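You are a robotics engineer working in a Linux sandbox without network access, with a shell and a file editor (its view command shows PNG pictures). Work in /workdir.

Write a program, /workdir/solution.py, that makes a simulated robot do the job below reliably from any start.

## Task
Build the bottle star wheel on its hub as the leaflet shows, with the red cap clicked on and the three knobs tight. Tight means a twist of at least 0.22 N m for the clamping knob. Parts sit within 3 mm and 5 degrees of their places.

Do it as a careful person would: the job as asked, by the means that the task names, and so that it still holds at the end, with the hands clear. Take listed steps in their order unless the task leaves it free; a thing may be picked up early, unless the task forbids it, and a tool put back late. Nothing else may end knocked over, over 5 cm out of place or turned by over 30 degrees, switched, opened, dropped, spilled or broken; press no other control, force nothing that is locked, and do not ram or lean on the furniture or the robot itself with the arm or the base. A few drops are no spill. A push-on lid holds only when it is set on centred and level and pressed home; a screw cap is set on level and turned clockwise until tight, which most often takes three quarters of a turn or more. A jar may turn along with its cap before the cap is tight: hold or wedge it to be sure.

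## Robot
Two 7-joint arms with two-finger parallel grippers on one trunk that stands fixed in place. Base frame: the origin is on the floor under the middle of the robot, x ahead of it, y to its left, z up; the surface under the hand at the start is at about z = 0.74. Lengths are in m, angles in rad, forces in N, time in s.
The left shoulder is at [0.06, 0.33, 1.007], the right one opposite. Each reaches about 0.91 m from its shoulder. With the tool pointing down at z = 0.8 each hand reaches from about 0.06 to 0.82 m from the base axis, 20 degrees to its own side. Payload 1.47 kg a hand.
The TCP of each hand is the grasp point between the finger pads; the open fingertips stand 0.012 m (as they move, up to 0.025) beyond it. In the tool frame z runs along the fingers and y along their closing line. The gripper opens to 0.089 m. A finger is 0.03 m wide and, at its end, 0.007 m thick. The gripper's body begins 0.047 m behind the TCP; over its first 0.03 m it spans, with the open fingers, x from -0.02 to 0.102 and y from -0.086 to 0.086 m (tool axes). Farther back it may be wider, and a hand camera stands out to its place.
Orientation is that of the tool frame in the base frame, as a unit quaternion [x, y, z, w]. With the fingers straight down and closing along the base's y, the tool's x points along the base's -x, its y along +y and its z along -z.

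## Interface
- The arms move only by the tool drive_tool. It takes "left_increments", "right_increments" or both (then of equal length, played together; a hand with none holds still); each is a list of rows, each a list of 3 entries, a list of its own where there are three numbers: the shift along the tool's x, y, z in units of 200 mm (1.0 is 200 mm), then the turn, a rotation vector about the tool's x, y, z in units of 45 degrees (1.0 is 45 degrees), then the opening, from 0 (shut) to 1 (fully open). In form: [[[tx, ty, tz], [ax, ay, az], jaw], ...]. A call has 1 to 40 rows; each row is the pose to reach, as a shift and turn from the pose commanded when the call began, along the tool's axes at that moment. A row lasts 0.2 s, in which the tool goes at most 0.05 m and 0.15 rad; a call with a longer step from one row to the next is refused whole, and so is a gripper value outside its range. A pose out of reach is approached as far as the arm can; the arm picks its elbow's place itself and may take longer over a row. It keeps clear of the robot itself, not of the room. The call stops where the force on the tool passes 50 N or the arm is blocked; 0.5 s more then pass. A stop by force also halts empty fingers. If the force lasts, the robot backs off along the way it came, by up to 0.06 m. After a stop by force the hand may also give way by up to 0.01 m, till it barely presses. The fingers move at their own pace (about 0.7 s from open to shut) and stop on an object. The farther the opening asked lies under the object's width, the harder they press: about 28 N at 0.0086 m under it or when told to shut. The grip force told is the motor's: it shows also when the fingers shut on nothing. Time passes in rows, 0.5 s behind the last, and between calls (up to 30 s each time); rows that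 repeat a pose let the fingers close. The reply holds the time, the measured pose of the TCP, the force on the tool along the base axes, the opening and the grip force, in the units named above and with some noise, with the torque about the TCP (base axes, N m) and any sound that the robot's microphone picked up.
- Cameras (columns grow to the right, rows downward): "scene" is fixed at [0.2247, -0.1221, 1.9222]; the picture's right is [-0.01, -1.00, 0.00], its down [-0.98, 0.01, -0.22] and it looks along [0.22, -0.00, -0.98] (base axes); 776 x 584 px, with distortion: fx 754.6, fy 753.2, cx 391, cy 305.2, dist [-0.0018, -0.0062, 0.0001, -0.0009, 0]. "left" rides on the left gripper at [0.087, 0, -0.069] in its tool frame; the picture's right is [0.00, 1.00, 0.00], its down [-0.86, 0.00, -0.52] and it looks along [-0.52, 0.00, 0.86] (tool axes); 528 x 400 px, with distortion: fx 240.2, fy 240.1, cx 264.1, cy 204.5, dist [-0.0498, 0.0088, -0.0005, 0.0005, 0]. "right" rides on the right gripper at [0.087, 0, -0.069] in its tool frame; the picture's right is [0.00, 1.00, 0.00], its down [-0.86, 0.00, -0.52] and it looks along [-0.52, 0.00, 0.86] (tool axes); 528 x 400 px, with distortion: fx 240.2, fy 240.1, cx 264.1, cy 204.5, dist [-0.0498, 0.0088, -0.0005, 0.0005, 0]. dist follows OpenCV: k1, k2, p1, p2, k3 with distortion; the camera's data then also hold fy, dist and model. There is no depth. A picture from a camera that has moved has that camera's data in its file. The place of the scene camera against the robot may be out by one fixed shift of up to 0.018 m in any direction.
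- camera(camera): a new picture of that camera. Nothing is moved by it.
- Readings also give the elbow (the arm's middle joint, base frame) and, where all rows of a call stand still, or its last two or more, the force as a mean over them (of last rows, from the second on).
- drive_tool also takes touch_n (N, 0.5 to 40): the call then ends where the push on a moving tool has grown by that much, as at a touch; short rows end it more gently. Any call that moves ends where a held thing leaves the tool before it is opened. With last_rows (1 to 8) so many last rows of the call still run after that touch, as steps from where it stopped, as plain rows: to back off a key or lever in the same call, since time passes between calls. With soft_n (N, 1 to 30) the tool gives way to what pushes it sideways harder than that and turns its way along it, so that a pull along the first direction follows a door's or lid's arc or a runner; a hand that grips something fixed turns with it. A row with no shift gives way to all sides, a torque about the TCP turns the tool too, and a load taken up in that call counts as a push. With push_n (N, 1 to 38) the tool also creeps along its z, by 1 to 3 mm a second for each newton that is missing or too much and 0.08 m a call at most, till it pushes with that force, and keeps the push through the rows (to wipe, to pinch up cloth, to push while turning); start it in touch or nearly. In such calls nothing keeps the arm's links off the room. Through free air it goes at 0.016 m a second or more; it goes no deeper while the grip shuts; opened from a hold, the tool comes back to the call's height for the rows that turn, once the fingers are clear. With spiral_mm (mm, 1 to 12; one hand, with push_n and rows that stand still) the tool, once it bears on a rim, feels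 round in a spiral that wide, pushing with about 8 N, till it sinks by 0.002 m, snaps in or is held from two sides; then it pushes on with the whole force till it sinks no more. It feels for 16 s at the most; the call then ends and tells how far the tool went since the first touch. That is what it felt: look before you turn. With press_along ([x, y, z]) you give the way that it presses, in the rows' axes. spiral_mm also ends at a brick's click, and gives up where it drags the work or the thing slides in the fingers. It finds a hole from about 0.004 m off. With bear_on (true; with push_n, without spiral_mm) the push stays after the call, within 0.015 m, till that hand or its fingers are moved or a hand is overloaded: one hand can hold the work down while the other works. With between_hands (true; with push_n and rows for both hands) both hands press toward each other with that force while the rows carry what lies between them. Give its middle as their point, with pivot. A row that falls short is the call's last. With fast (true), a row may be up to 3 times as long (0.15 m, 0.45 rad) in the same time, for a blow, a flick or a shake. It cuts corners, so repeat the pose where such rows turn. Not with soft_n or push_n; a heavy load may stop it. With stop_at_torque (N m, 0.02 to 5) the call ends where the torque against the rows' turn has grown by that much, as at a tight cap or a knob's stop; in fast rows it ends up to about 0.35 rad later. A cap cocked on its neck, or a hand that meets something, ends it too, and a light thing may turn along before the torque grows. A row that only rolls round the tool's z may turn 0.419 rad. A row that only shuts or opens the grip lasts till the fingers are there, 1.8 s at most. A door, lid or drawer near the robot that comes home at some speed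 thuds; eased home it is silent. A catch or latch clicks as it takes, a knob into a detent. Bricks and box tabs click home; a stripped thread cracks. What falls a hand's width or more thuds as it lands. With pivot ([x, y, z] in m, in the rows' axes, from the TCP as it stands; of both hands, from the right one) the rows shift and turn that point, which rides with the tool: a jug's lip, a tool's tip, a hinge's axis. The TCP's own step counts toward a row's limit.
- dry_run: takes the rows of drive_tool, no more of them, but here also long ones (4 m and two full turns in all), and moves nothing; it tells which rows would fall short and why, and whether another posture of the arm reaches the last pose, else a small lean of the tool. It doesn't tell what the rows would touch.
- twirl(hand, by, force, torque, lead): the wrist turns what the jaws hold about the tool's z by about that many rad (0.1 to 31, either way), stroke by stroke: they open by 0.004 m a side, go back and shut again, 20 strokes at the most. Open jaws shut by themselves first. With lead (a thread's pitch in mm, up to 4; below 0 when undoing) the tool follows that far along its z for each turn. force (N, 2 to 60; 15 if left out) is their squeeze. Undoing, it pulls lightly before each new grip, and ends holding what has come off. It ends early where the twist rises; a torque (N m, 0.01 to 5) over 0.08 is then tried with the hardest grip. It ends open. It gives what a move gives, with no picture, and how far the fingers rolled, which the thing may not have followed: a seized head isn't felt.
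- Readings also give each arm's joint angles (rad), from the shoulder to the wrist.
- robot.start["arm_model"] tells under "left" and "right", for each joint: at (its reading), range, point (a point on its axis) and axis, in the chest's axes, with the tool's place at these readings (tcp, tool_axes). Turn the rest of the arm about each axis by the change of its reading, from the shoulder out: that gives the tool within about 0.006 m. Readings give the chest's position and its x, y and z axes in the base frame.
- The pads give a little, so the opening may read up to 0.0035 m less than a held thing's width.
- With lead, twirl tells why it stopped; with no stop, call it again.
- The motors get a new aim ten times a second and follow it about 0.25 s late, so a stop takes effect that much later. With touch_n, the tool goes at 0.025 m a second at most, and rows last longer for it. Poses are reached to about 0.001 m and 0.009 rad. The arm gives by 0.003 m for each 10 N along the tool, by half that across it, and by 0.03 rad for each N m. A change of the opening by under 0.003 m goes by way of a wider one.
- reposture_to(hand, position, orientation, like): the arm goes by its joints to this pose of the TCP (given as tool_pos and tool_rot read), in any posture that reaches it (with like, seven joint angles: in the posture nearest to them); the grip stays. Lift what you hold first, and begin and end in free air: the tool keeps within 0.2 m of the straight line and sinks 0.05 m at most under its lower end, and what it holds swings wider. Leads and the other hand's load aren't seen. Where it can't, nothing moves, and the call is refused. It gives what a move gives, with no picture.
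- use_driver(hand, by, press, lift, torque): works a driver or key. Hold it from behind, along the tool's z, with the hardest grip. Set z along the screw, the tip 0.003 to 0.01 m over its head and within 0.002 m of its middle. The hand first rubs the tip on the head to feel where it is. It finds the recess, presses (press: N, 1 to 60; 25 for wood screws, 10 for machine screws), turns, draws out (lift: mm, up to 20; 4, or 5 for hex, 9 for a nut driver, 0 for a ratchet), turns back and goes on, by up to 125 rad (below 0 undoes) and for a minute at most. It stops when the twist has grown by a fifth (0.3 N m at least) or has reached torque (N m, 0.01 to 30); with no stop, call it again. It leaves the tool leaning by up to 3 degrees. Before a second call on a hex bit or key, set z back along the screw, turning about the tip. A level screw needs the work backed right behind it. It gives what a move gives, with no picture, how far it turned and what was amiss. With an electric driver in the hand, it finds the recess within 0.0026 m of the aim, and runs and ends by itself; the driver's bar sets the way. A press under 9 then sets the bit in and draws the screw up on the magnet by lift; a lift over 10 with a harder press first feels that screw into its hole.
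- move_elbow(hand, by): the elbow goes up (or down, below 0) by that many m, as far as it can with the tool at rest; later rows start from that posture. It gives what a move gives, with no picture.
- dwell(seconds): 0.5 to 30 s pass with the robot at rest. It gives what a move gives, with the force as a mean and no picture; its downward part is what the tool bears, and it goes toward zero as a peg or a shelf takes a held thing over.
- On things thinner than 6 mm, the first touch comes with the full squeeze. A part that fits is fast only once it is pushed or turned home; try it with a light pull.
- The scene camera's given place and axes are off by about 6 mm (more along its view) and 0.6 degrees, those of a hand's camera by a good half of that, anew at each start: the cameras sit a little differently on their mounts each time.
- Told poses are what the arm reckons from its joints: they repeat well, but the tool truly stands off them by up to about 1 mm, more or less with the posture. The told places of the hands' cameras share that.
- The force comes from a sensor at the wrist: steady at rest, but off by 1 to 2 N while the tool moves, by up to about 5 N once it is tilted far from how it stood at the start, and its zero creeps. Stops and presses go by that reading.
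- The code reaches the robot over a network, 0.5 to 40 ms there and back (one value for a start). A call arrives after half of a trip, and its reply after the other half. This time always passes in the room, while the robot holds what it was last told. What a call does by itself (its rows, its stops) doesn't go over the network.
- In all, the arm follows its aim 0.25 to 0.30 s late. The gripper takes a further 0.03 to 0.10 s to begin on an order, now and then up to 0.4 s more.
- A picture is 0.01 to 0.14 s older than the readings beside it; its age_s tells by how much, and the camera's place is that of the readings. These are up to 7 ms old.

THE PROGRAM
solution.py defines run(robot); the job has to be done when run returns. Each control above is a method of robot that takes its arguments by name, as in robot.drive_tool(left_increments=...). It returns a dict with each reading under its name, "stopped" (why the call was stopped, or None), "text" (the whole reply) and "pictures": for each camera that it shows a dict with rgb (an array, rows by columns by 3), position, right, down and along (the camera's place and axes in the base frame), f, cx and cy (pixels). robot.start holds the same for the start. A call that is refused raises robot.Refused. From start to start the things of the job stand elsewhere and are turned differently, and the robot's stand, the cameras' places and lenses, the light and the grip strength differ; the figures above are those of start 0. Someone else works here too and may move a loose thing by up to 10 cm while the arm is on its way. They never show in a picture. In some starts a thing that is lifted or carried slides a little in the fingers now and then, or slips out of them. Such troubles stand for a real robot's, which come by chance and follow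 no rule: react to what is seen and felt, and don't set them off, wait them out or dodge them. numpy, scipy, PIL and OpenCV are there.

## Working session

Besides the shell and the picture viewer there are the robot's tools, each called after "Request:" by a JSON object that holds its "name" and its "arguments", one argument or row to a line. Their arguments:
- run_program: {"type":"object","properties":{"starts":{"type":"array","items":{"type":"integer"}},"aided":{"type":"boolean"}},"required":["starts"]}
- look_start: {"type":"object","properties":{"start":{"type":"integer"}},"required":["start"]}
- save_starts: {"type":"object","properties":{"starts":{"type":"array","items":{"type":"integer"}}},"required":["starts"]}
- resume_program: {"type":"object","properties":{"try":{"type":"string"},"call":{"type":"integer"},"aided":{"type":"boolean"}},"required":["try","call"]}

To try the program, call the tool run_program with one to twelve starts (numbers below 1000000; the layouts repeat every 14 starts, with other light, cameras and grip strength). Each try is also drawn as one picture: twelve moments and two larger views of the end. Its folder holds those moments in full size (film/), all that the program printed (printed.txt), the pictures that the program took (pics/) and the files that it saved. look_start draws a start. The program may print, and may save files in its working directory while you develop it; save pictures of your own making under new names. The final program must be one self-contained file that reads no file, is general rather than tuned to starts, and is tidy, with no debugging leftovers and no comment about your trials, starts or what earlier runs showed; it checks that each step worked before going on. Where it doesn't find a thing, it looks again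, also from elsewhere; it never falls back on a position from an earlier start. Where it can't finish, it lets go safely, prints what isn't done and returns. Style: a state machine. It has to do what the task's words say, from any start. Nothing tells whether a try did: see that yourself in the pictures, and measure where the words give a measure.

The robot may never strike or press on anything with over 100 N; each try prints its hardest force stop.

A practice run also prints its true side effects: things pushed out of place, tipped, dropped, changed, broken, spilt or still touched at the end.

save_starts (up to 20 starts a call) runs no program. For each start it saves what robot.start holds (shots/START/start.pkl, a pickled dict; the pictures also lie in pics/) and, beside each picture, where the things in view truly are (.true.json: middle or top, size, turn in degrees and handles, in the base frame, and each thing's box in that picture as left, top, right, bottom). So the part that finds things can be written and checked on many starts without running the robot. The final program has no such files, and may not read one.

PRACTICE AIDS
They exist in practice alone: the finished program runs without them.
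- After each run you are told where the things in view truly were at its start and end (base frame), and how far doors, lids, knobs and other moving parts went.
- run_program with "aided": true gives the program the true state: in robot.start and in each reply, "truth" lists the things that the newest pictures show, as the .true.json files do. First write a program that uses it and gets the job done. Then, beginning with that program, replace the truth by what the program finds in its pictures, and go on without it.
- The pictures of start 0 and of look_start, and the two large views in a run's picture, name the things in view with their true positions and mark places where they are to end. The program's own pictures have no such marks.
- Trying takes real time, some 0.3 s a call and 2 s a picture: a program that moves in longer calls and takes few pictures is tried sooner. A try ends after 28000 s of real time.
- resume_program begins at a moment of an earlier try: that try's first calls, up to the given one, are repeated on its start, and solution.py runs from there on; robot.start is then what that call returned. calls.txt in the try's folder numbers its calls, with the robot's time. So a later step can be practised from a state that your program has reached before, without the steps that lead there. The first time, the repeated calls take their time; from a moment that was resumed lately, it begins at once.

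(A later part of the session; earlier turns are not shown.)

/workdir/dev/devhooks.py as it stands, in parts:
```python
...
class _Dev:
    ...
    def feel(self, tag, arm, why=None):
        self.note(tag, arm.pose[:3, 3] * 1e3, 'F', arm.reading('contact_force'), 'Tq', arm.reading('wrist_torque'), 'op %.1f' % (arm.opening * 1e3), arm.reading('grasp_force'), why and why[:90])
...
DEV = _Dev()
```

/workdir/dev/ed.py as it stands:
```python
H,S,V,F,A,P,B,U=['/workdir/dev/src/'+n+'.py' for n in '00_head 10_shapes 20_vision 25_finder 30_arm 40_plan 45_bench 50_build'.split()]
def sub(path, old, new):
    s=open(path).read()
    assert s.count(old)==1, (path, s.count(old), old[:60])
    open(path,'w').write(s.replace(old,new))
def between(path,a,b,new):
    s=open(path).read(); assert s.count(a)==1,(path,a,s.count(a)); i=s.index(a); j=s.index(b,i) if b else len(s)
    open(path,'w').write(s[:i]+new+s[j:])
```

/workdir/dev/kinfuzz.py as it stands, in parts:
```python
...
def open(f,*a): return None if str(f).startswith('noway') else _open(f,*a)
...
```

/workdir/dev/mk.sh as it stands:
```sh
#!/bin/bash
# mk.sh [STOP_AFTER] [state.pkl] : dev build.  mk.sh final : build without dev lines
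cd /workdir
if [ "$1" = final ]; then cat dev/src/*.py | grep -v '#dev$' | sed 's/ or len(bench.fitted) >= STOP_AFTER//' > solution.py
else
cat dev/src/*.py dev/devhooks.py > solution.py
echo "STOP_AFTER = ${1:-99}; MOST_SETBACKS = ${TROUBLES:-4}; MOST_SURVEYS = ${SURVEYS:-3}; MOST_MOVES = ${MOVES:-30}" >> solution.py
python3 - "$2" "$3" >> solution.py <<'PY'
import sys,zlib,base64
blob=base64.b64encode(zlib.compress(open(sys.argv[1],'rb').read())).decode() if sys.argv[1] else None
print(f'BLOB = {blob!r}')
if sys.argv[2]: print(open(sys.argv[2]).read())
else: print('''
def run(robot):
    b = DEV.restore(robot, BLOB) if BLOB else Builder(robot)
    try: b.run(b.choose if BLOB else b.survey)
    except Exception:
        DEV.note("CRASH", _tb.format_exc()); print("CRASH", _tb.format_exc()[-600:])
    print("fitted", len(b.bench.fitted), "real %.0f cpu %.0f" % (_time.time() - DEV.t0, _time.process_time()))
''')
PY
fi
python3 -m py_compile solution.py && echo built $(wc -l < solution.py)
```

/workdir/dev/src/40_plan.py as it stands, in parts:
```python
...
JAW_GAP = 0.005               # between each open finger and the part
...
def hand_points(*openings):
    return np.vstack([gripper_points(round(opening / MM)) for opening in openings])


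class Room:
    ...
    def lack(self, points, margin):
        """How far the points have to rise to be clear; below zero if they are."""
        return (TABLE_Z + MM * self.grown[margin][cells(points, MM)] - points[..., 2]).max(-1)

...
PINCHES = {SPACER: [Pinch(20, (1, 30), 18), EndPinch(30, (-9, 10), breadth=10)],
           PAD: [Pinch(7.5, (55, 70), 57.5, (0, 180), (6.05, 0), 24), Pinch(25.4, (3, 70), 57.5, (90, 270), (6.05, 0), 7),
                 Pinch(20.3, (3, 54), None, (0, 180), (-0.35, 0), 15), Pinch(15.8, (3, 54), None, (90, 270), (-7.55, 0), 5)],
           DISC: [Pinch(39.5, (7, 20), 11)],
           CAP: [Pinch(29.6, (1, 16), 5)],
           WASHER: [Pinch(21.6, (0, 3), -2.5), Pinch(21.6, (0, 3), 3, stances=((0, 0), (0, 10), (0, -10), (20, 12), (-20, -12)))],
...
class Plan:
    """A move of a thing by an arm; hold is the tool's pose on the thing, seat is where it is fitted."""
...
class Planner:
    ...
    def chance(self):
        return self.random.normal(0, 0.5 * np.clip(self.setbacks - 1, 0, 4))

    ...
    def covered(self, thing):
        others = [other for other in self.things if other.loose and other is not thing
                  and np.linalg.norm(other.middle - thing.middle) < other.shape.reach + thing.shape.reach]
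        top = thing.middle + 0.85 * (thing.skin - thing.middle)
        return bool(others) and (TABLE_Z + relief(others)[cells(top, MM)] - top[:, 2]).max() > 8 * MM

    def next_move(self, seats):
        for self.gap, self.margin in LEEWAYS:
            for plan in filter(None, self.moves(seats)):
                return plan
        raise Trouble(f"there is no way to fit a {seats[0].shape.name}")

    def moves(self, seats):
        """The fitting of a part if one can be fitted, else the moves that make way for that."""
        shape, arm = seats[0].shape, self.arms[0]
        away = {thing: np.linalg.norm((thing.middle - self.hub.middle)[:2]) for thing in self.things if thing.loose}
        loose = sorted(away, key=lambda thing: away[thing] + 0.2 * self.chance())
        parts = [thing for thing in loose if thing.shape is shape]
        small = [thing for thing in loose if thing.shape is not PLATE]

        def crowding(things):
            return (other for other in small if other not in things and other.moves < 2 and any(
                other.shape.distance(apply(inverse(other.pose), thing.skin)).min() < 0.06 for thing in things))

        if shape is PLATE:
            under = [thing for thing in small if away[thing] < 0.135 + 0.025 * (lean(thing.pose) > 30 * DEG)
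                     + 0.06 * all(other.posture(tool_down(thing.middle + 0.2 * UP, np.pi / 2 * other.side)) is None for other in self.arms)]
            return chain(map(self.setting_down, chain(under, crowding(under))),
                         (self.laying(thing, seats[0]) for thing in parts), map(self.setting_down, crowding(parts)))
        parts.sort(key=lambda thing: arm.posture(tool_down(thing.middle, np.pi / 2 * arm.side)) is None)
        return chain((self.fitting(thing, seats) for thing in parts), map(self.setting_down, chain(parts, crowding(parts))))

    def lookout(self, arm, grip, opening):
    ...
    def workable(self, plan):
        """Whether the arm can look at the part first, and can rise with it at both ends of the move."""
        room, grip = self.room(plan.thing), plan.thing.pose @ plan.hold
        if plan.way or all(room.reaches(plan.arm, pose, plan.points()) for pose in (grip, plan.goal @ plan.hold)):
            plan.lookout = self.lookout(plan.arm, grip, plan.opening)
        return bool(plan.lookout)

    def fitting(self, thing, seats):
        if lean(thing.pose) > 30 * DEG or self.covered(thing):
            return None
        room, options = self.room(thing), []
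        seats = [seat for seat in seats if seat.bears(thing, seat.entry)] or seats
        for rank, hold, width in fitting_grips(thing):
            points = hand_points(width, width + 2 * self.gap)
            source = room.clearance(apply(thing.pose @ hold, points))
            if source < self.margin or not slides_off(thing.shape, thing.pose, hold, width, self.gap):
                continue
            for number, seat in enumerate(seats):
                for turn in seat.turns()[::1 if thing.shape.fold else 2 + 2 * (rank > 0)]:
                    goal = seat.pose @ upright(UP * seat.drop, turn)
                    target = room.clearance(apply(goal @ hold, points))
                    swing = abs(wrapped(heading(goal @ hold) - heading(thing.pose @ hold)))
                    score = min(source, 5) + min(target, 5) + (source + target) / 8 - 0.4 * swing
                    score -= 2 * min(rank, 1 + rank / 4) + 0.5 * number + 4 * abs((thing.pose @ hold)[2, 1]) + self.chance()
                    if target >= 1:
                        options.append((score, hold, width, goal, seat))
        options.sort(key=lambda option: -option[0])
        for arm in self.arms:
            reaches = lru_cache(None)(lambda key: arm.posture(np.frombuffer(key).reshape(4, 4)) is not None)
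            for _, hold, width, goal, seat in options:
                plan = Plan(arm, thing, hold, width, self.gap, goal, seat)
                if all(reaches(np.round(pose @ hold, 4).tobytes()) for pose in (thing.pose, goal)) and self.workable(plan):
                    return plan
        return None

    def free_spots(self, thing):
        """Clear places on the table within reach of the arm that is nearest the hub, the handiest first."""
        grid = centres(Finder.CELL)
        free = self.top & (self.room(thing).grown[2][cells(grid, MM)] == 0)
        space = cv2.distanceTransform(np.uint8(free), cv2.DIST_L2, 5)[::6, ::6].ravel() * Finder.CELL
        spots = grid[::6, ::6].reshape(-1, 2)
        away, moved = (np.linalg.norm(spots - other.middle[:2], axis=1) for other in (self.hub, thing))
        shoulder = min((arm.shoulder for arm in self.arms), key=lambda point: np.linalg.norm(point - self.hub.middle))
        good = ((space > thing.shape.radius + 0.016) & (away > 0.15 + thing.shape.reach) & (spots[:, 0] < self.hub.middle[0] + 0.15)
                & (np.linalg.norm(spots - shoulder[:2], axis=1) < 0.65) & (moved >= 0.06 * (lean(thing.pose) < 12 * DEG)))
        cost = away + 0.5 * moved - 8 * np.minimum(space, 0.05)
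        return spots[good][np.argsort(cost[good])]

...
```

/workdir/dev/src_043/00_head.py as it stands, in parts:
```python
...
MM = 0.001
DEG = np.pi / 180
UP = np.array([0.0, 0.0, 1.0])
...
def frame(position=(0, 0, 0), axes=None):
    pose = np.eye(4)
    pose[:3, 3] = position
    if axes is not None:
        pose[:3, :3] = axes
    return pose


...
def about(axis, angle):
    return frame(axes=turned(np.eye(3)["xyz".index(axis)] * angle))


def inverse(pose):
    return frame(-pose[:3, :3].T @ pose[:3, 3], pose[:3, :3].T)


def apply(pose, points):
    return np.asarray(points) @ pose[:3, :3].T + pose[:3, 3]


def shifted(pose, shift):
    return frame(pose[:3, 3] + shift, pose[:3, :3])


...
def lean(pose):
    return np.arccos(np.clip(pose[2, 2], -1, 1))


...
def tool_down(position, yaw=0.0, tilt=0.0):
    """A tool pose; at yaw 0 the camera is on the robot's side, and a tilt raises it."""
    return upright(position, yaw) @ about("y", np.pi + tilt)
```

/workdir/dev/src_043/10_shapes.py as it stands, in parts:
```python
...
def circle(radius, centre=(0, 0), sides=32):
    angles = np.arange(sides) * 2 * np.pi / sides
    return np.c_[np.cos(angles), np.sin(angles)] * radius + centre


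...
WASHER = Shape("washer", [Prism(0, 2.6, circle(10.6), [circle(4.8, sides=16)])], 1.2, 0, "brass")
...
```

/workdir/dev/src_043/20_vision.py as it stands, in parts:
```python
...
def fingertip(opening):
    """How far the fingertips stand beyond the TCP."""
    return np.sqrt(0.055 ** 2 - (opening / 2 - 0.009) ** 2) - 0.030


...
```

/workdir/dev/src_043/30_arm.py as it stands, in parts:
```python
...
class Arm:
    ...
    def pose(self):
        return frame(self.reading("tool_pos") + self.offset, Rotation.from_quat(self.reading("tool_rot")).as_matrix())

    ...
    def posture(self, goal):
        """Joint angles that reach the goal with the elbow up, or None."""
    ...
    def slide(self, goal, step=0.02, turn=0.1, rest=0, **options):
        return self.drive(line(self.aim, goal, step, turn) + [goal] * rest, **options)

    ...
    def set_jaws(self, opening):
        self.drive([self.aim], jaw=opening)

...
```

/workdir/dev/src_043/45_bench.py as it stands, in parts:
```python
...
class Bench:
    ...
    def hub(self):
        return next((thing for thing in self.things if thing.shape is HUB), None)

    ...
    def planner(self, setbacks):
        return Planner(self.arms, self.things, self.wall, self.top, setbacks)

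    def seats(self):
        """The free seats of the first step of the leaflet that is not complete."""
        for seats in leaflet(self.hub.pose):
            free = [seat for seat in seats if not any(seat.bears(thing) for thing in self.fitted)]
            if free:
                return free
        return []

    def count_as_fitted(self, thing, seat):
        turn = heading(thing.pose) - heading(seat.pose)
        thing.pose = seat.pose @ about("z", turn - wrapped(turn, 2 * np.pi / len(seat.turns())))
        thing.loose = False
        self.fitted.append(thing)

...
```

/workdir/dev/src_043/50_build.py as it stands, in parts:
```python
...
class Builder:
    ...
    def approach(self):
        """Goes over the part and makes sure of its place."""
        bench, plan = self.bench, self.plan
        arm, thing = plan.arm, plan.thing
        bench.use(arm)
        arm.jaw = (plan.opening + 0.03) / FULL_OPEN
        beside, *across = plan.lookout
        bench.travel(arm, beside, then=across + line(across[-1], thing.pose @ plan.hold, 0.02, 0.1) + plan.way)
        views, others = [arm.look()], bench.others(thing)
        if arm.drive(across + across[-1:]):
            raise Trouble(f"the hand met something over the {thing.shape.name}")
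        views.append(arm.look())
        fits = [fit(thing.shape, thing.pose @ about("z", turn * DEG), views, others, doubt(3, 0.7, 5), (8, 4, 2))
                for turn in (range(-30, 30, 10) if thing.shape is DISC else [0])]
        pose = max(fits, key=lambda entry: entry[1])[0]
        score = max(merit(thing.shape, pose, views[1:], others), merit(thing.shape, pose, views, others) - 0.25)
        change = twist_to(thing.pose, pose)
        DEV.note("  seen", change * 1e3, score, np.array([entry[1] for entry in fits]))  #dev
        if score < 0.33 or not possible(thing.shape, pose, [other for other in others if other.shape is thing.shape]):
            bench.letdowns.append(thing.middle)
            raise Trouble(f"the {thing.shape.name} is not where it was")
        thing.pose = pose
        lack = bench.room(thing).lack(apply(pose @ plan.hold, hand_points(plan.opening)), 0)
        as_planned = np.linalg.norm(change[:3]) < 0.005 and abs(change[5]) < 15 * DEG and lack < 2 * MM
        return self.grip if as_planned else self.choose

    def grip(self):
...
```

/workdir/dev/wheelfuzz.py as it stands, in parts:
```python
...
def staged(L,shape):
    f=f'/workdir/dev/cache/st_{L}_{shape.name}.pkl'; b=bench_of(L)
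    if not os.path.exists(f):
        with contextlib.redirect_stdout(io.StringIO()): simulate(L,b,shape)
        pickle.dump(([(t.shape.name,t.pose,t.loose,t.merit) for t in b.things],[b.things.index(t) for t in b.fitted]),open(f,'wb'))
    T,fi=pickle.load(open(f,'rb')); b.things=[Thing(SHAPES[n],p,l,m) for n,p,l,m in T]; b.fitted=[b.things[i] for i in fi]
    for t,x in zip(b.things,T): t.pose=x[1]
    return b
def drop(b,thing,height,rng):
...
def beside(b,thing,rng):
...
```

```bash
cd /workdir && for s in 14 15 16 19 22 23; do echo "== $s"; awk '/DROP washer/{p=1} p' runs/047_start$s/log.txt | grep -E "DROP|PLAN.*washer|gripped|TROUBLE|CHECK washer|TIGHT|blocked" | grep -v "knob" | cut -c1-175 | head -24; done; ls runs/047_start14/*.pkl | tail -4; ls runs/047_start15/*.pkl | tail -4
```

```text
== 14
674 1153 DROP washer [ 560.11 -140.69 882.72] F [ 2.3 -1.5 1.4] Tq [ 0.1 0.02 -0.02] op 0.0 16.7 None
675 1153 TROUBLE the washer slipped out of the fingers 
685 1169 PLAN right washer [ 330.1 -119.9 757.6 -1.3 0. ] -> [ 509.3 -113.1 839.5 -0. 0. ] seat w 21.6 droop 0 tool [ 330.1 -119.9 780.1 105. 180. ] tilt -0.00268
693 1182   gripped [ 329.51 -119.99 780.62] F [ 0.9 -1. 1.3] Tq [ 0.15 0.11 -0.03] op 20.3 20.6 None
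700 1192 DROP washer [ 497.51 -120.59 882.32] F [ 0.9 -1. 1.1] Tq [ 0.15 0.12 -0.03] op 0.0 17.2 None
701 1192 TROUBLE the washer slipped out of the fingers 
713 1210 PLAN left washer [330.2 -66.8 758.3 3.9 0. ] -> [ 509.3 -185.8 839.5 -0. 0. ] seat w 21.6 droop 0 tool [330.2 -66.8 780.8 60. 180. ] tilt -0.00972
725 1241   gripped [330.19 -67.51 779.94] F [0.6 0.6 0.5] Tq [-0.07 0.08 -0.02] op 20.3 21.3 None
738 1254   CHECK washer [ 0.18 -0.28 0.73 -14.15 11.38 28.75] 0.73
738 1254 TIGHT
738 1254 PLAN left washer [ 504.6 -118.7 842.8 -105.9 48.3] -> [ 480.2 5. 748. -106. 50. ] table w 21.6 droop 0 tool [ 506.9 -108.1 864.5 77.6 176.7] tilt 3.28
745 1266   gripped [ 506.29 -111.11 865.74] F [ 0.3 0.7 -0.1] Tq [-0.11 0.04 -0.02] op 21.6 21.1 None
760 1288 PLAN left washer [482.5 11. 740.5 -0.1 0. ] -> [ 509.3 -113.1 839.5 -0. 0. ] seat w 21.6 droop 0 tool [482.5 11. 768.5 105. 180. ] tilt 0.001
770 1309   gripped [482.89 10.59 765.34] F [0.3 0.4 1.3] Tq [-0.06 0.1 -0.02] op 22.1 20.9 None
781 1320   CHECK washer [ -0.01 -0.14 0.75 -13.11 -3.57 15. ] 0.732
781 1320 TROUBLE there is no way to fit a washer 
859 1439 TROUBLE there is no way to fit a washer 
937 1564 TROUBLE there is no way to fit a washer 
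1010 1678 TROUBLE there is no way to fit a washer 
1086 1792 TROUBLE there is no way to fit a washer 
== 15
718 1207 DROP washer [ 576.31 -237.82 881.99] F [-0.1 1. 0.1] Tq [-0.14 -0.01 -0.01] op 0.0 22.8 None
719 1207 TROUBLE the washer slipped out of the fingers 
729 1222 PLAN right washer [ 578.7 -232. 835.5 -0.2 0. ] -> [ 570.5 -249.8 839.5 -59.9 0. ] seat w 21.6 droop 0 tool [ 580.6 -230.1 866.1 45. 160. ] tilt 20
737 1236   gripped [ 581.11 -229.12 865.19] F [-0.2 2.2 4.4] Tq [-0.11 0.04 -0.04] op 0.0 21.7 None
737 1236 TROUBLE the fingers did not close on the washer as they should 
746 1252 PLAN left washer [ 328.3 -220.8 760.4 -0.3 0. ] -> [ 507.5 -213.5 839.5 0.1 0. ] seat w 21.6 droop 0 tool [ 318.7 -218.2 788.4 165. 180. ] tilt 0.00509
757 1280   gripped [ 319.29 -216.38 779.78] F [ 0. -0.2 0. ] Tq [0.05 0.01 0. ] op 20.3 27.8 None
765 1290 DROP washer [ 510.89 -205.08 882.38] F [ 0. -0.3 -0.1] Tq [0.06 0. 0.01] op 0.0 22.6 None
766 1290 TROUBLE the washer slipped out of the fingers 
776 1305 PLAN left washer [ 328.1 -168. 760.2 3.6 0. ] -> [ 507.5 -213.5 839.5 0.1 0. ] seat w 21.6 droop 0 tool [ 328.1 -158. 788.2 90. 180. ] tilt 0.00329
785 1321   gripped [ 329.59 -155.88 780.58] F [ 0.1 -0.3 0.1] Tq [ 0.06 0.01 -0.01] op 22.0 27.8 None
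801 1338   CHECK washer [ -0.11 -0.05 0.22 -14.17 -12.64 9.56] 0.688
801 1338 TIGHT
801 1338 PLAN right washer [ 579.4 -232.1 834.8 -6.5 0. ] -> [ 507.6 -286.3 839.5 0.1 0. ] seat w 21.6 droop 0 tool [ 578.7 -234.8 865.4 -105. 160. ] tilt 20
814 1368   gripped [ 577.51 -232.22 866.59] F [-7.2 2.7 7.3] Tq [-0.14 0.26 -0.12] op 7.2 28.2 None
814 1368 TROUBLE the fingers did not close on the washer as they should 
823 1382 PLAN right washer [ 571.1 -229.1 835.7 -2.1 0. ] -> [ 570.5 -249.8 839.5 -59.9 0. ] seat w 21.6 droop 0 tool [ 573. -227.2 866.3 45. 160. ] tilt 20
831 1396   gripped [ 573.31 -226.62 865.09] F [-0.3 0.8 3.9] Tq [-0.11 0.07 -0.03] op 0.0 21.7 None
831 1396 TROUBLE the fingers did not close on the washer as they should 
840 1413 PLAN right washer [ 567.2 -223.3 835.8 1.4 0. ] -> [ 570.5 -249.8 839.5 -59.9 0. ] seat w 21.6 droop 0 tool [ 569.1 -221.3 866.3 45. 160. ] tilt 20
848 1427   gripped [ 570.01 -220.82 865.09] F [ 0.6 -0.2 4.6] Tq [-0.1 0.08 0. ] op 0.0 21.8 None
848 1427 TROUBLE the fingers did not close on the washer as they should 
857 1443 PLAN right washer [ 562.4 -217.4 835.6 -1.9 0. ] -> [ 507.6 -286.3 839.5 -119.9 0. ] seat w 21.6 droop 0 tool [ 565.1 -217.4 866.2 0. 160. ] tilt 20
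865 1455   gripped [ 565.01 -217.72 866.49] F [ 0.1 0.6 -0.2] Tq [-0.08 0. -0.02] op 0.0 23.1 None
== 16
752 1326 DROP washer [576.25 -64.72 882.64] F [-0.1 -0.5 -0.1] Tq [ 0.06 -0.03 0.01] op 0.0 23.0 None
753 1326 TROUBLE the washer slipped out of the fingers 
766 1345 PLAN left washer [576.8 -64.4 835.2 -1.9 0. ] -> [571.2 -49.3 839.5 60.1 0. ] seat w 21.6 droop 0 tool [576.8 -64.4 863.2 -60. 180. ] tilt -0.00158
774 1359   gripped [579.45 -67.22 863.14] F [ 4.8 -4.8 1.1] Tq [-0.06 -0.14 -0.05] op 0.0 22.7 None
774 1359 TROUBLE the fingers did not close on the washer as they should 
784 1377 PLAN right washer [329.1 32.6 757.6 4.4 0. ] -> [508.1 -13. 839.5 30.1 0. ] seat w 21.6 droop 0 tool [329.1 32.6 780. -75. 180. ] tilt 0.00235
796 1406   gripped [329.85 33.22 780.34] F [-1.3 0.2 -1. ] Tq [-0.04 -0.21 0. ] op 21.3 28.0 None
803 1415 DROP washer [508.85 -18.38 882.14] F [-1.1 0.1 -1. ] Tq [-0.05 -0.17 0. ] op 0.0 19.8 None
804 1415 TROUBLE the washer slipped out of the fingers 
814 1429 PLAN right washer [592.3 -60.6 834.9 -4.2 0. ] -> [508.1 -13. 839.5 0.1 0. ] seat w 21.6 droop 0 tool [583.6 -55.6 862.9 -30. 180. ] tilt 0.00449
822 1445   gripped [585.15 -55.58 859.14] F [-1.1 -0.2 0.5] Tq [-0.04 -0.16 -0.01] op 21.5 27.5 None
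837 1459   CHECK washer [ -0.2 0.08 1.16 -17.91 22.34 -67.69] 0.692
837 1459 PLAN right washer [329.2 -20.6 757.7 2.3 0. ] -> [571.2 -49.3 839.5 -29.9 0. ] seat w 21.6 droop 0 tool [329.2 -20.6 780.2 45. 180. ] tilt -0.00809
844 1471   gripped [330.15 -20.68 780.24] F [-0.9 0.3 -0.7] Tq [-0.06 -0.14 0.01] op 22.0 28.2 None
855 1483   CHECK washer [ 0.35 -0.26 -0.19 -1.99 13.01 -10.74] 0.473
855 1483 TROUBLE there is no way to fit a washer 
926 1572 TROUBLE there is no way to fit a washer 
988 1658 TROUBLE there is no way to fit a washer 
1050 1740 TROUBLE there is no way to fit a washer 
1117 1836 TROUBLE there is no way to fit a washer 
== 19
713 1210 DROP washer [631.55 -19.39 882.9 ] F [0. 0. 0.4] Tq [-0.01 -0.01 -0.01] op 0.0 18.1 None
714 1210 TROUBLE the washer slipped out of the fingers 
725 1227 PLAN right washer [631.8 -12.1 835.2 -1.8 0. ] -> [622. -0.4 839.5 60. 0. ] seat w 21.6 droop 0 tool [633.7 -14. 865.8 -45. 160. ] tilt 20
734 1244   gripped [633.55 -14.39 864. ] F [-0.4 -0.8 0.8] Tq [0.01 0.01 0.01] op 20.3 21.9 None
741 1254 DROP washer [607.65 0.21 889. ] F [ 0.3 -0.2 -0.2] Tq [0.03 0.02 0. ] op 0.0 16.0 None
742 1254 TROUBLE the washer slipped out of the fingers 
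752 1269 PLAN left washer [380. 82.8 758.9 2.4 0. ] -> [559. 36. 839.5 30. 0. ] seat w 21.6 droop 0 tool [380. 82.8 781.4 -75. 180. ] tilt 0.00305
761 1294   gripped [381.25 82.29 781.47] F [0.6 0.3 0.2] Tq [-0.03 0.1 -0.04] op 20.9 22.0 None
776 1308   CHECK washer [-0.34 -0.16 0.51 20.89 13.34 8.64] 0.728
776 1308 PLAN left washer [380. 29.9 758.5 3.2 0. ] -> [558.9 -36.7 839.5 -0. 0. ] seat w 21.6 droop 0 tool [ 380. 29.9 781. -120. 180. ] tilt 0.00868
784 1322   gripped [379.45 30.29 781.47] F [0.8 0.3 0.3] Tq [-0.03 0.12 -0.04] op 21.2 22.2 None
797 1335   CHECK washer [-0.08 0.24 0.86 -6.55 6.42 30.78] 0.678
797 1335 PLAN left washer [ 617.1 -2.7 844. -170.8 49.7] -> [481. 129.8 748.1 159.1 50. ] table w 21.6 droop 0 tool [621. -1.2 865.4 20.6 175.3] tilt 4.7
801 1343 TROUBLE the washer is not where it was 
811 1358 PLAN left washer [ 618.2 -1.6 843.5 -130.7 75.6] -> [480.2 131. 748.1 -72.2 50. ] table w 21.6 droop 0 tool [625.2 -6.3 869.9 15.8 159.1] tilt 14.6
819 1373   gripped [626.05 -6.41 870.37] F [0.5 0.7 0.9] Tq [-0.07 0.12 -0.02] op 20.9 21.6 None
834 1395 PLAN left washer [480.8 134.4 740.6 -0.2 0. ] -> [622. -0.4 839.5 -0. 0. ] seat w 21.6 droop 0 tool [480.8 134.4 768.6 180. 180. ] tilt 0.000246
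842 1408   gripped [480.95 134.89 765.27] F [ 0.7 -0.2 1.2] Tq [-0.06 0.13 -0.04] op 22.0 21.6 None
854 1420   CHECK washer [ -0.01 0.08 0.16 2.49 4.83 -76.72] 0.652
861 1430   gripped [ 540.45 -134.51 794.87] F [0.8 0.4 0.4] Tq [-0.05 0.12 -0.03] op 31.6 21.9 None
888 1502   gripped [335.55 -60.91 795.77] F [0.8 0.3 0.7] Tq [-0.08 0.11 -0.04] op 31.6 21.9 None
934 1745   gripped [ 442.45 -218.59 772. ] F [ 0. -0.1 0.3] Tq [-0.03 -0.01 -0.03] op 31.6 21.7 None
952 1774   gripped [ 498.45 -160.49 795.8 ] F [ 0.3 -0.6 0.1] Tq [0.08 0.03 0.01] op 31.6 21.7 None
== 22
862 1482 DROP washer [620.59 -70.46 883.36] F [ 0.3 0.6 -1. ] Tq [-0.11 0.05 -0.01] op 0.0 19.9 None
863 1482 TROUBLE the washer slipped out of the fingers 
873 1497 PLAN right washer [380.5 -19.4 758.4 -1.8 0. ] -> [559.5 -12.9 839.5 -0. 0. ] seat w 21.6 droop 0 tool [380.5 -19.4 780.8 120. 180. ] tilt -0.00393
881 1515   gripped [380.39 -18.46 780.56] F [ 0.2 0.5 -0.8] Tq [-0.1 0.01 -0.01] op 20.4 24.1 None
888 1524 DROP washer [569.59 -12.86 882.16] F [ 0. 0. -0.8] Tq [-0.03 0. 0. ] op 0.0 19.4 None
889 1524 TROUBLE the washer slipped out of the fingers 
899 1538 PLAN left washer [379.5 34.4 758.3 7.4 0. ] -> [559.5 -85.6 839.5 90. 0. ] seat w 21.6 droop 0 tool [379.5 34.4 780.8 -30. 180. ] tilt -0.00278
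910 1564   gripped [378.31 34.56 779.71] F [-0.3 1.2 0.6] Tq [-0.19 -0.04 -0.01] op 21.3 23.6 None
925 1580   CHECK washer [ -0.56 0.39 0.28 -15.39 18.06 -12. ] 0.746
925 1580 PLAN right washer [568. -21.7 839.8 -74.6 25.2] -> [ 569.2 -211.4 748. -84.1 50. ] table w 21.6 droop 0 tool [557.2 -12.7 863.6 140.1 175.2] tilt -4.77
936 1603   gripped [556.89 -11.86 863.76] F [ 0.4 0.3 -0.7] Tq [-0.08 0.06 0. ] op 20.4 24.2 None
951 1624 PLAN right washer [ 568.9 -212.1 740.3 -2. 0. ] -> [622.5 -49.2 839.5 -0. 0. ] seat w 21.6 droop 0 tool [ 568.9 -212.1 768.3 165. 180. ] tilt 4.65e-05
959 1643   gripped [ 568.19 -211.86 765.06] F [-0.3 1.1 0.8] Tq [-0.12 0. 0.01] op 21.9 23.4 None
970 1654   CHECK washer [ 0.04 0.16 0.33 -24.56 -12.68 29.71] 0.48
970 1654 TIGHT
970 1654 PLAN right washer [621.3 -69.1 835.3 -4.2 0. ] -> [ 559.5 -12.9 839.5 -120. 0. ] seat w 21.6 droop 0 tool [ 618.7 -78.7 863.3 -105. 180. ] tilt 0.00377
980 1674   gripped [618.19 -78.46 862.46] F [0. 0.3 0.8] Tq [-0.05 0.05 -0.01] op 0.0 18.3 None
980 1674 TROUBLE the fingers did not close on the washer as they should 
990 1690 TROUBLE there is no way to fit a washer 
1051 1759 TROUBLE there is no way to fit a washer 
1115 1840 TROUBLE there is no way to fit a washer 
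1183 1937 TROUBLE there is no way to fit a washer 
== 23
727 1267 DROP washer [559.44 5.53 882.91] F [ 0.3 -0.3 -0.2] Tq [0.05 0. 0.02] op 0.0 22.2 None
728 1267 TROUBLE the washer slipped out of the fingers 
739 1282 PLAN left washer [329.5 30.1 757.9 1.1 0. ] -> [508.8 36.3 839.5 -0. 0. ] seat w 21.6 droop 0 tool [329.5 30.1 780.4 -60. 180. ] tilt 0.0028
746 1298   gripped [328.84 29.83 780.71] F [-0.1 -0.5 -0.3] Tq [0.04 0. 0.01] op 21.1 28.6 None
753 1307 DROP washer [514.94 25.43 881.91] F [-1.4 5.5 0.4] Tq [ 0.18 -0.02 0.05] op 0.0 22.3 None
754 1307 TROUBLE the washer slipped out of the fingers 
764 1323 PLAN right washer [329.7 83. 757.8 4.2 0. ] -> [508.7 -36.5 839.5 -0. 0. ] seat w 21.6 droop 0 tool [329.7 83. 780.2 75. 180. ] tilt -0.00407
776 1355   gripped [329.26 82.77 780.82] F [-0.4 -0.9 0.1] Tq [ 0.11 -0.05 -0.01] op 21.1 28.0 None
787 1366   CHECK washer [ -0.32 0.03 0.4 -11.55 4.65 -95.81] 0.713
787 1366 PLAN right washer [508.5 31. 844.4 -56.2 75.5] -> [461.4 148.8 748. -73.8 50. ] table w 21.6 droop 0 tool [502.4 28.4 869.8 127.4 159.2] tilt 14.5
794 1377   gripped [502.86 28.97 870.92] F [-0.6 -1.1 1. ] Tq [ 0.11 -0.06 -0.01] op 20.9 27.8 None
809 1400 PLAN right washer [458. 151.4 741. -2.4 0. ] -> [571.7 -0.1 839.5 60. 0. ] seat w 21.6 droop 0 tool [458. 151.4 769. 120. 180. ] tilt 0.00113
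818 1418   gripped [457.86 151.37 765.42] F [-1. -1.2 1.2] Tq [ 0.11 -0.01 0.01] op 20.5 28.3 None
834 1435   CHECK washer [ 0.32 -0.26 1.63 11.61 9.61 -54.77] 0.615
834 1435 TROUBLE there is no way to fit a washer 
903 1513 TROUBLE there is no way to fit a washer 
972 1616 TROUBLE there is no way to fit a washer 
1032 1701 TROUBLE there is no way to fit a washer 
1097 1790 TROUBLE there is no way to fit a washer 
runs/047_start14/state_0859.pkl
runs/047_start14/state_0937.pkl
runs/047_start14/state_1010.pkl
runs/047_start14/state_1086.pkl
runs/047_start15/state_0823.pkl
runs/047_start15/state_0840.pkl
runs/047_start15/state_0857.pkl
runs/047_start15/state_0874.pkl
```

```bash
cd /workdir && cat dev/src/00_head.py | sed -n 1,93p; grep -n "def gripper_boxes" -A32 dev/src/20_vision.py; grep -n "def fingertip" -A6 dev/src/*.py; grep -n "def relief" -A16 dev/src/*.py; cat dev/t168.py; cat dev/prep.sh
```

```text
"""Builds the bottle star wheel on its hub, in the order of the leaflet.

Every part is a stack of prisms.  The hand cameras fit these models to the edges in
their pictures; a planner picks grips that are clear of everything seen; a state
machine fetches each part, stands it upright if need be, fits it and checks it.
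"""
from collections import Counter
from contextlib import suppress
from functools import cached_property, lru_cache
from itertools import chain, islice, product

import cv2
import numpy as np
from scipy import ndimage
from scipy.spatial.transform import Rotation

MM = 0.001
DEG = np.pi / 180
UP = np.array([0.0, 0.0, 1.0])
HANDS = ("left", "right")


class Trouble(Exception):
    """A step did not go as planned; the state machine looks again and retries."""


# ---------------------------------------------------------------- poses (4 x 4)

def frame(position=(0, 0, 0), axes=None):
    pose = np.eye(4)
    pose[:3, 3] = position
    if axes is not None:
        pose[:3, :3] = axes
    return pose


def turned(vector):
    return cv2.Rodrigues(np.asarray(vector, float))[0]


def turn_of(axes):
    return Rotation.from_matrix(axes).as_rotvec()


def about(axis, angle):
    return frame(axes=turned(np.eye(3)["xyz".index(axis)] * angle))


def inverse(pose):
    return frame(-pose[:3, :3].T @ pose[:3, 3], pose[:3, :3].T)


def apply(pose, points):
    return np.asarray(points) @ pose[:3, :3].T + pose[:3, 3]


def shifted(pose, shift):
    return frame(pose[:3, 3] + shift, pose[:3, :3])


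def nudged(pose, twist):
    """The pose shifted by twist[:3] and turned about its own origin by twist[3:]."""
    return frame(pose[:3, 3] + twist[:3], turned(twist[3:]) @ pose[:3, :3])


def twist_to(pose, goal):
    return np.r_[goal[:3, 3] - pose[:3, 3], turn_of(goal[:3, :3] @ pose[:3, :3].T)]


def unit(vectors):
    vectors = np.asarray(vectors, float)
    return vectors / np.maximum(np.linalg.norm(vectors, axis=-1, keepdims=True), 1e-12)


def heading(pose):
    return np.arctan2(pose[1, 0], pose[0, 0])


def lean(pose):
    return np.arccos(np.clip(pose[2, 2], -1, 1))


def wrapped(angle, period=2 * np.pi):
    return (angle + period / 2) % period - period / 2


def upright(position, yaw=0.0):
    return frame(position) @ about("z", yaw)


def tool_down(position, yaw=0.0, tilt=0.0):
    """A tool pose; at yaw 0 the camera is on the robot's side, and a tilt raises it."""
    return upright(position, yaw) @ about("y", np.pi + tilt)
17:def gripper_boxes(opening):
18-    """The hand as boxes along the tool's axes: rows of middle and half size, fingers first."""
19-    tip, inner = fingertip(opening), opening / 2
20-    boxes = []
21-    for side in (1, -1):
22-        for width, y0, y1, z0, z1 in ((0.0155, 0, 0.007, -0.011, 0), (0.016, 0, 0.014, -0.046, -0.011),
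23-                                      (0.014, 0.002, 0.024, -0.058, -0.044), (0.009, 0, 0.038, -0.070, -0.054),
24-                                      (0.009, 0, 0.048, -0.095, -0.064)):
25-            boxes.append((0, side * (inner + (y0 + y1) / 2), tip + (z0 + z1) / 2, width, (y1 - y0) / 2, (z1 - z0) / 2))
26-    boxes += [(0, 0, -0.061, 0.026, 0.052, 0.015), (0, 0, -0.13, 0.038, 0.054, 0.055),
27-              (0, 0, -0.24, 0.05, 0.05, 0.06), (-0.045, 0, -0.098, 0.012, 0.02, 0.02),
28-              (0.088, 0, -0.079, 0.02, 0.02, 0.021), (0.055, 0, -0.105, 0.02, 0.008, 0.02)]
29-    return np.array(boxes)
30-
31-
32-class View:
33-    """One picture of a hand camera, with the pose that the tool had."""
34-
35-    def __init__(self, picture, hand, opening, mounts, offset=0):
36-        self.hand, self.opening, self.mounts = hand, opening, mounts
37-        axes = np.array([picture["right"], picture["down"], picture["along"]]).T
38-        self.tool = frame(np.add(picture["position"], offset), Rotation.from_matrix(axes).as_matrix()) @ inverse(CAMERA)
39-        self.focal = np.array([picture["f"], picture.get("fy", picture["f"])])
40-        self.centre = np.array([picture["cx"], picture["cy"]])
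41-        self.lens = np.asarray(picture.get("dist", np.zeros(5)), float)
42-        self.rgb = np.ascontiguousarray(picture["rgb"])
43-        self.size = np.array(self.rgb.shape[1::-1])
44-        tones = cv2.cvtColor(self.rgb, cv2.COLOR_RGB2YCrCb).astype(np.float32)
45-        tones[..., 1:] = (tones[..., 1:] - 128) * CHROMA
46-        self.tones = cv2.GaussianBlur(tones, (0, 0), 0.7)
47-        self.clear = self._clear_of_hand()
48-
49-    @property
dev/src/20_vision.py:12:def fingertip(opening):
dev/src/20_vision.py-13-    """How far the fingertips stand beyond the TCP."""
dev/src/20_vision.py-14-    return np.sqrt(0.055 ** 2 - (opening / 2 - 0.009) ** 2) - 0.030
dev/src/20_vision.py-15-
dev/src/20_vision.py-16-
dev/src/20_vision.py-17-def gripper_boxes(opening):
dev/src/20_vision.py-18-    """The hand as boxes along the tool's axes: rows of middle and half size, fingers first."""
dev/src/25_finder.py:33:def relief(things):
dev/src/25_finder.py-34-    """The height of the things over the table, in cells of a millimetre."""
dev/src/25_finder.py-35-    heights = np.zeros(np.rint((AREA[1] - AREA[0]) / MM).astype(int), np.float32)
dev/src/25_finder.py-36-    for thing in things:
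dev/src/25_finder.py-37-        points = apply(thing.pose, thing.shape.dense)
dev/src/25_finder.py-38-        np.maximum.at(heights, cells(points, MM), (points[:, 2] - TABLE_Z).astype(np.float32))
dev/src/25_finder.py-39-    return heights
dev/src/25_finder.py-40-
dev/src/25_finder.py-41-
dev/src/25_finder.py-42-def silhouette(thing, view, first=0):
dev/src/25_finder.py-43-    mask = np.zeros(view.size[::-1], np.uint8)
dev/src/25_finder.py-44-    if (thing.middle - view.camera[:3, 3]) @ view.camera[:3, 2] > 0.02:
dev/src/25_finder.py-45-        for prism in thing.shape.prisms[first:]:
dev/src/25_finder.py-46-            loop = prism.loops[0]
dev/src/25_finder.py-47-            ends = [view.project(apply(thing.pose, np.c_[loop, np.full(len(loop), z)])).astype(np.int32)
dev/src/25_finder.py-48-                    for z in (prism.z0, prism.z1)]
dev/src/25_finder.py-49-            for polygon in ends + list(np.stack([*ends, *np.roll(ends[::-1], 1, 1)], 1)):
_m=__name__; __name__='x'; exec(open('/workdir/dev/wheelfuzz.py').read())
b=staged(0,SPACER); parts=[t for t in b.things if t.loose and t.shape is SPACER]; seats=b.seats()
for t,s in zip(parts[1:],[seats[0],seats[2]]): t.pose=s.pose; b.count_as_fitted(t,s)
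for xy,yaw in (((-2,45),20),((9,52),109),((5,30),116),((25,-18),166)):
    thing=parts[0]; thing.pose=SPACER.resting((about('z',yaw*DEG)@about('y',90*DEG))[:3,:3],b.hub.pose[:2,3]+np.array(xy)*MM,TABLE_Z+47*MM)
    p=b.planner(0); p.gap,p.margin=LEEWAYS[1]; print(xy,yaw,why(p,thing),p.setting_down(thing)); room=p.room(thing)
    for sc,hold,w,axes in list(turning_grips(thing,room,(90,-90),p.gap,p.margin))[:12]:
        grip=thing.pose@hold; hp=hand_points(w,w+2*p.gap); pts=apply(grip,hp); l=TABLE_Z+MM*room.grown[1][cells(pts,MM)]-pts[:,2]
        print('  %.1f w%.0f tilt %s side %.2f'%(sc,w/MM,tl(grip),grip[2,1]),'lack %.1f'%(l.max()*1e3),((hp[l.argmax()]-UP*fingertip(w))*1e3).round(),[round(room.lack(pts+way_out(grip)*r,1)*1e3,1) for r in (.012,.024,.036)],[slides_off(SPACER,q,hold,w,p.gap) for q in (thing.pose,frame(axes=axes))])
#!/bin/bash
# prep.sh script args... : split args over two processes
export OMP_NUM_THREADS=1 OPENBLAS_NUM_THREADS=1; cd /workdir; s=$1; shift; a=(); b=(); i=0
for x in "$@"; do if (( i++ % 2 )); then b+=($x); else a+=($x); fi; done
python3 $s "${a[@]}" > /tmp/o1 2>&1 & python3 $s "${b[@]}" > /tmp/o2 2>&1; wait; cat /tmp/o1 /tmp/o2 | tr -s ' '
```

```bash
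cd /workdir && rm -rf dev/src_047 && cp -r dev/src dev/src_047 && cat dev/wheelfuzz.py && cat > /tmp/e.py <<'EOF'
exec(open('/workdir/dev/ed.py').read())
sub(P, '''        return chain((self.fitting(thing, seats) for thing in parts), map(self.setting_down, chain(parts, crowding(parts))))
''', '''        return chain(map(self.dragging, parts), (self.fitting(thing, seats) for thing in parts),
                     map(self.setting_down, chain(parts, crowding(parts))))
''')
sub(P, '''    def free_spots(self, thing):
''', '''    def dragging(self, thing):
        """A move in which the shut fingertips draw a washer that lies flat in a tight spot to a freer one."""
        if thing.shape is not WASHER or lean(thing.pose) > 12 * DEG or thing.moves > 2 or self.covered(thing):
            return None
        room, base, width = self.room(thing), thing.pose[:3, 3], PINCHES[WASHER][0].width
        face, shut, parted = np.c_[circle(8 * MM, sides=16), np.zeros(16)], hand_points(0), hand_points(width, width + 2 * JAW_GAP)
        grips = np.array([apply(tool_down(UP * (3 * MM + fingertip(width)), yaw * DEG), parted[::2]) for yaw in range(0, 360, 15)])
        presses = [tool_down(base + UP * (WASHER.height + fingertip(0)), yaw * DEG) @ frame((x * MM, y * MM, 0))
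                   for x, y in ((0, 0), (9, 0), (-9, 0), (0, 6), (0, -6), (16, 0), (-16, 0)) for yaw in range(0, 360, 30)]

        def steps(shift):
            return np.linspace(0, 1, 12)[:, None, None] * shift

        def glides(shift):
            bumps = room.lack((base + face + steps(shift))[:, :, None], 0)
            return bumps.max() < 2.8 * MM and (bumps > -2.8 * MM).mean(1).min() > 0.6

        if not glides(0 * UP) or room.lack(base + grips, 5).min() <= 0:
            return None
        shifts = [about("z", turn * DEG)[:3, 0] * length * MM for length in range(4, 70, 3) for turn in range(0, 360, 10)]
        shifts = list(filter(glides, shifts))
        roomy = (shift for margin in (8, 5) for shift in shifts if room.lack(base + shift + grips, margin).min() <= 0)
        for shift in islice(roomy, 30):
            clear = [press for press in presses if room.lack(apply(press, shut) + steps(shift), self.margin).max() <= 0]
            for arm, press in product(self.arms, clear):
                plan = Plan(arm, thing, inverse(thing.pose) @ press, 0, 0, shifted(thing.pose, shift))
                if arm.posture(press) is not None and self.workable(plan):
                    return plan
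        return None

    def free_spots(self, thing):
''')
sub(U, '''        return self.grip if as_planned else self.choose
''', '''        return self.choose if not as_planned else self.grip if plan.width else self.drag

    def drag(self):
        """Presses the shut fingertips lightly on a washer, and draws it along."""
        plan, arm, thing = self.plan, self.arm, self.plan.thing
        press = thing.pose @ plan.hold
        arm.slide(shifted(press, UP * (arm.aim[2, 3] - press[2, 3])), 0.01, rest=1)
        arm.set_jaws(0)
        if not arm.slide(shifted(press, UP * 0.004), 0.005, rest=1, touch_n=6):
            arm.slide(shifted(press, -UP * 0.004), 0.001, touch_n=3)
            DEV.feel("  on washer %.1f" % ((arm.pose - press)[2, 3] * 1e3), arm, arm.rig.readings["stopped"])  #dev
            arm.slide(shifted(arm.aim, (plan.goal - thing.pose)[:3, 3] * (1, 1, 0)), 0.002, rest=2, push_n=4)
            DEV.feel("  dragged", arm, arm.rig.readings["stopped"])  #dev
            thing.pose = plan.goal
        thing.moves += 1
        return self.look_again
''')
EOF
python3 /tmp/e.py && dev/mk.sh
```

```text
# a part dropped on the wheel: L:shape:n[:seed]
_m=__name__; __name__='x'; exec(open('/workdir/dev/simplan.py').read()); __name__=_m
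import io, contextlib, os
BY={'spacer':(SPACER,47),'pad':(PAD,89),'cap':(CAP,95),'washer':(WASHER,95),'knob':(KNOB,95)}
def staged(L,shape):
    f=f'/workdir/dev/cache/st_{L}_{shape.name}.pkl'; b=bench_of(L)
    if not os.path.exists(f):
        with contextlib.redirect_stdout(io.StringIO()): simulate(L,b,shape)
        pickle.dump(([(t.shape.name,t.pose,t.loose,t.merit) for t in b.things],[b.things.index(t) for t in b.fitted]),open(f,'wb'))
    T,fi=pickle.load(open(f,'rb')); b.things=[Thing(SHAPES[n],p,l,m) for n,p,l,m in T]; b.fitted=[b.things[i] for i in fi]
    for t,x in zip(b.things,T): t.pose=x[1]
    return b
def drop(b,thing,height,rng):
    sh=thing.shape; fixed=[t for t in b.things if not t.loose and (t in b.fitted or t.shape is HUB)]
    for _ in range(5000):
        ln={SPACER:[90,90,90,0],PAD:[90],CAP:[0,90,180],WASHER:[0],KNOB:[74,74,180]}[sh]; ln=ln[rng.integers(len(ln))]
        axes=(about('z',rng.uniform(0,6.3))@about('y',ln*DEG)@about('z',rng.integers(4)*np.pi/2*(sh is PAD)))[:3,:3]
        spot=b.hub.middle[:2]+rng.uniform(-0.075,0.075,2); pose=sh.resting(axes,spot,TABLE_Z+height*MM)
        under=np.r_[spot,TABLE_Z+(height-3)*MM]
        if min(t.shape.distance(apply(inverse(t.pose),under[None])).min() for t in fixed)>-1*MM: continue
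        pts=apply(shifted(pose,UP*0.5*MM),sh.skin)
        if min(t.shape.distance(apply(inverse(t.pose),pts)).min() for t in fixed)>0.2*MM: return pose
def beside(b,thing,rng):
    sh=thing.shape; rest=[t for t in b.things if t is not thing and np.linalg.norm(t.middle-b.hub.middle)<0.5]
    for _ in range(5000):
        ln={SPACER:[90,90,90,0],PAD:[90],CAP:[0,90,180],WASHER:[0],KNOB:[74,74,180]}[sh]; ln=ln[rng.integers(len(ln))]
        axes=(about('z',rng.uniform(0,6.3))@about('y',ln*DEG)@about('z',rng.integers(4)*np.pi/2*(sh is PAD)))[:3,:3]
        a=rng.uniform(0,6.3); spot=b.hub.middle[:2]+rng.uniform(0.09,0.19)*np.array([np.cos(a),np.sin(a)]); pose=sh.resting(axes,spot,TABLE_Z)
        if b.wall[cells(np.r_[spot,0][None],Finder.CELL)][0]: continue
        pts=apply(shifted(pose,UP*0.5*MM),sh.skin)
        if min(t.shape.distance(apply(inverse(t.pose),pts)).min() for t in rest)>0.2*MM: return pose
def why(p,thing):
    room=p.room(thing); out=[]
    for leans in TOPPLING if thing.shape is WASHER else RIGHTINGS[:1+round(lean(thing.pose)/(90*DEG))]:
        g=list(turning_grips(thing,room,leans,p.gap,p.margin)); r=[x for x in g if any(a.posture(thing.pose@x[1]) is not None for a in p.arms)]
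        out.append((len(g),len(r),*(int(sum(p.graspable(thing,*x[1:],m) for x in r)) for m in (2,1))))
    return out
if __name__=='__main__':
  for arg in sys.argv[1:]:
    L,name,n,*seed=arg.split(':'); shape,height=BY[name]; L=int(L); ok=0
    for k in range(int(n)):
        rng=np.random.default_rng(1000*L+k+100*int(seed[0] if seed else 0)); b=staged(L,shape)
        parts=[t for t in b.things if t.loose and t.shape is shape]; seats=b.seats(); rng.shuffle(seats)
        for t,s in list(zip(parts[1:],seats))[:len(parts)-1]: t.pose=s.pose; b.count_as_fitted(t,s)
        t1=time.time(); thing=parts[0]; thing.pose=beside(b,thing,rng) if os.environ.get('NEAR') else drop(b,thing,height,rng); t0=time.time(); p=b.planner(0)
        try:
            for _ in range(4):
                plan=p.next_move(b.seats()); good=plan.thing is thing
                if good: break
                plan.thing.pose=plan.goal; plan.thing.moves+=1; p=b.planner(0)
        except Trouble: good=False
        ok+=good
        if good and os.environ.get('V'): print('  ',arg,k,'ok','%.0f+%.0fs'%(t0-t1,time.time()-t0),flush=True)
        if not good: print('  ',arg,k,'FAIL',((thing.middle-b.hub.pose[:3,3])*1e3).round(),show(thing.pose)[3:].round(),why(p,thing),'%.0fs'%(time.time()-t0),flush=True)
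    print(arg,ok,'of',n,flush=True)
built 2445
```

```bash
cd /workdir && cat > dev/dragfuzz.py <<'EOF'
_m=__name__; __name__='x'; exec(open('/workdir/dev/wheelfuzz.py').read())
for arg in sys.argv[1:]:
    L,n=map(int,arg.split(':')); out=[]
    for k in range(n):
        rng=np.random.default_rng(1000*L+k); b=staged(L,WASHER)
        parts=[t for t in b.things if t.loose and t.shape is WASHER]; seats=b.seats(); rng.shuffle(seats)
        for t,s in list(zip(parts[1:],seats))[:2]: t.pose=s.pose; b.count_as_fitted(t,s)
        thing=parts[0]; thing.pose=beside(b,thing,rng) if os.environ.get('NEAR') else drop(b,thing,95,rng); t0=time.time(); story=''
        d=(thing.middle-b.hub.pose[:3,3])*1e3
        try:
            for _ in range(5):
                plan=b.planner(0).next_move(b.seats())
                if plan.seat: story+='F%d'%round(np.degrees(np.arcsin((plan.thing.pose@plan.hold)[2,0]))); break
                story+=('D%d '%(np.linalg.norm((plan.goal-thing.pose)[:3,3])*1e3) if not plan.width else 'S ' if plan.thing is thing else 'o ')
                plan.thing.pose=plan.goal; plan.thing.moves+=1
        except Trouble: story+='FAIL'
        out.append('r%d a%d %s %.0fs'%(np.hypot(*d[:2]),np.degrees(np.arctan2(d[1],d[0])),story,time.time()-t0))
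    print(arg,' | '.join(out),flush=True)
EOF
time dev/prep.sh dev/dragfuzz.py 0:12 12:12; time NEAR=1 dev/prep.sh dev/dragfuzz.py 0:12 8:12
```

```text
0:12 r59 a-54 F0 1s | r30 a-157 D15 F0 1s | r63 a166 D6 F0 1s | r62 a-78 D9 F20 1s | r64 a165 D7 F0 1s | r35 a-76 D12 F0 1s | r36 a-44 D10 F0 1s | r53 a161 D4 F0 1s | r65 a134 F20 0s | r52 a37 D6 F20 1s | r52 a177 F0 1s | r63 a-121 D52 F0 2s
12:12 r47 a-90 D16 F20 1s | r47 a-166 F0 0s | r53 a-35 D9 F0 1s | r56 a-159 D7 F0 1s | r52 a28 D15 F0 1s | r51 a176 F0 1s | r31 a163 D16 F0 1s | r56 a-52 F0 1s | r40 a164 D6 F0 1s | r39 a160 D9 F0 1s | r55 a-147 D16 F20 1s | r53 a52 F0 1s
0:12 r181 a-66 F0 1s | r132 a112 D12 F0 1s | r150 a33 D12 F0 1s | r99 a-149 FAIL 10s | r150 a29 F0 0s | r95 a103 FAIL 10s | r188 a135 F0 1s | r120 a81 FAIL 11s | r176 a-75 F0 1s | r161 a-79 F0 1s | r141 a53 D28 F0 1s | r104 a10 FAIL 2s
8:12 r173 a-81 F0 1s | r186 a-40 F0 1s | r177 a105 F0 1s | r119 a94 F20 9s | r106 a-12 FAIL 10s | r183 a-3 FAIL 14s | r138 a72 D6 F0 1s | r162 a15 FAIL 2s | r145 a-74 F0 1s | r151 a91 F0 1s | r136 a-98 F20 1s | r157 a-124 F0 1s
real	0m49.216s
user	0m59.528s
sys	0m1.605s

real	1m16.389s
user	1m54.746s
sys	0m0.998s
```

```bash
cd /workdir && cat > /tmp/e.py <<'EOF'
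exec(open('/workdir/dev/ed.py').read())
sub(P, '''                    score -= 2 * min(rank, 1 + rank / 4) + 0.5 * number + 4 * abs((thing.pose @ hold)[2, 1]) + self.chance()
''', '''                    score -= 2 * min(rank, 1 + rank / 4) + 0.5 * number + self.chance()
                    score -= 4 * abs((thing.pose @ hold)[2, 1]) + 30 * abs(hold[2, 0])
''')
EOF
python3 /tmp/e.py; ls runs/047_start14/state_07*.pkl runs/047_start22/state_09*.pkl runs/047_start16/state_08*; dev/mk.sh 18 runs/047_start14/state_0781.pkl
```

```text
runs/047_start14/state_0713.pkl
runs/047_start14/state_0738.pkl
runs/047_start14/state_0760.pkl
runs/047_start14/state_0781.pkl
runs/047_start16/state_0814.pkl
runs/047_start16/state_0837.pkl
runs/047_start16/state_0855.pkl
runs/047_start22/state_0925.pkl
runs/047_start22/state_0951.pkl
runs/047_start22/state_0970.pkl
runs/047_start22/state_0990.pkl
built 2446
```

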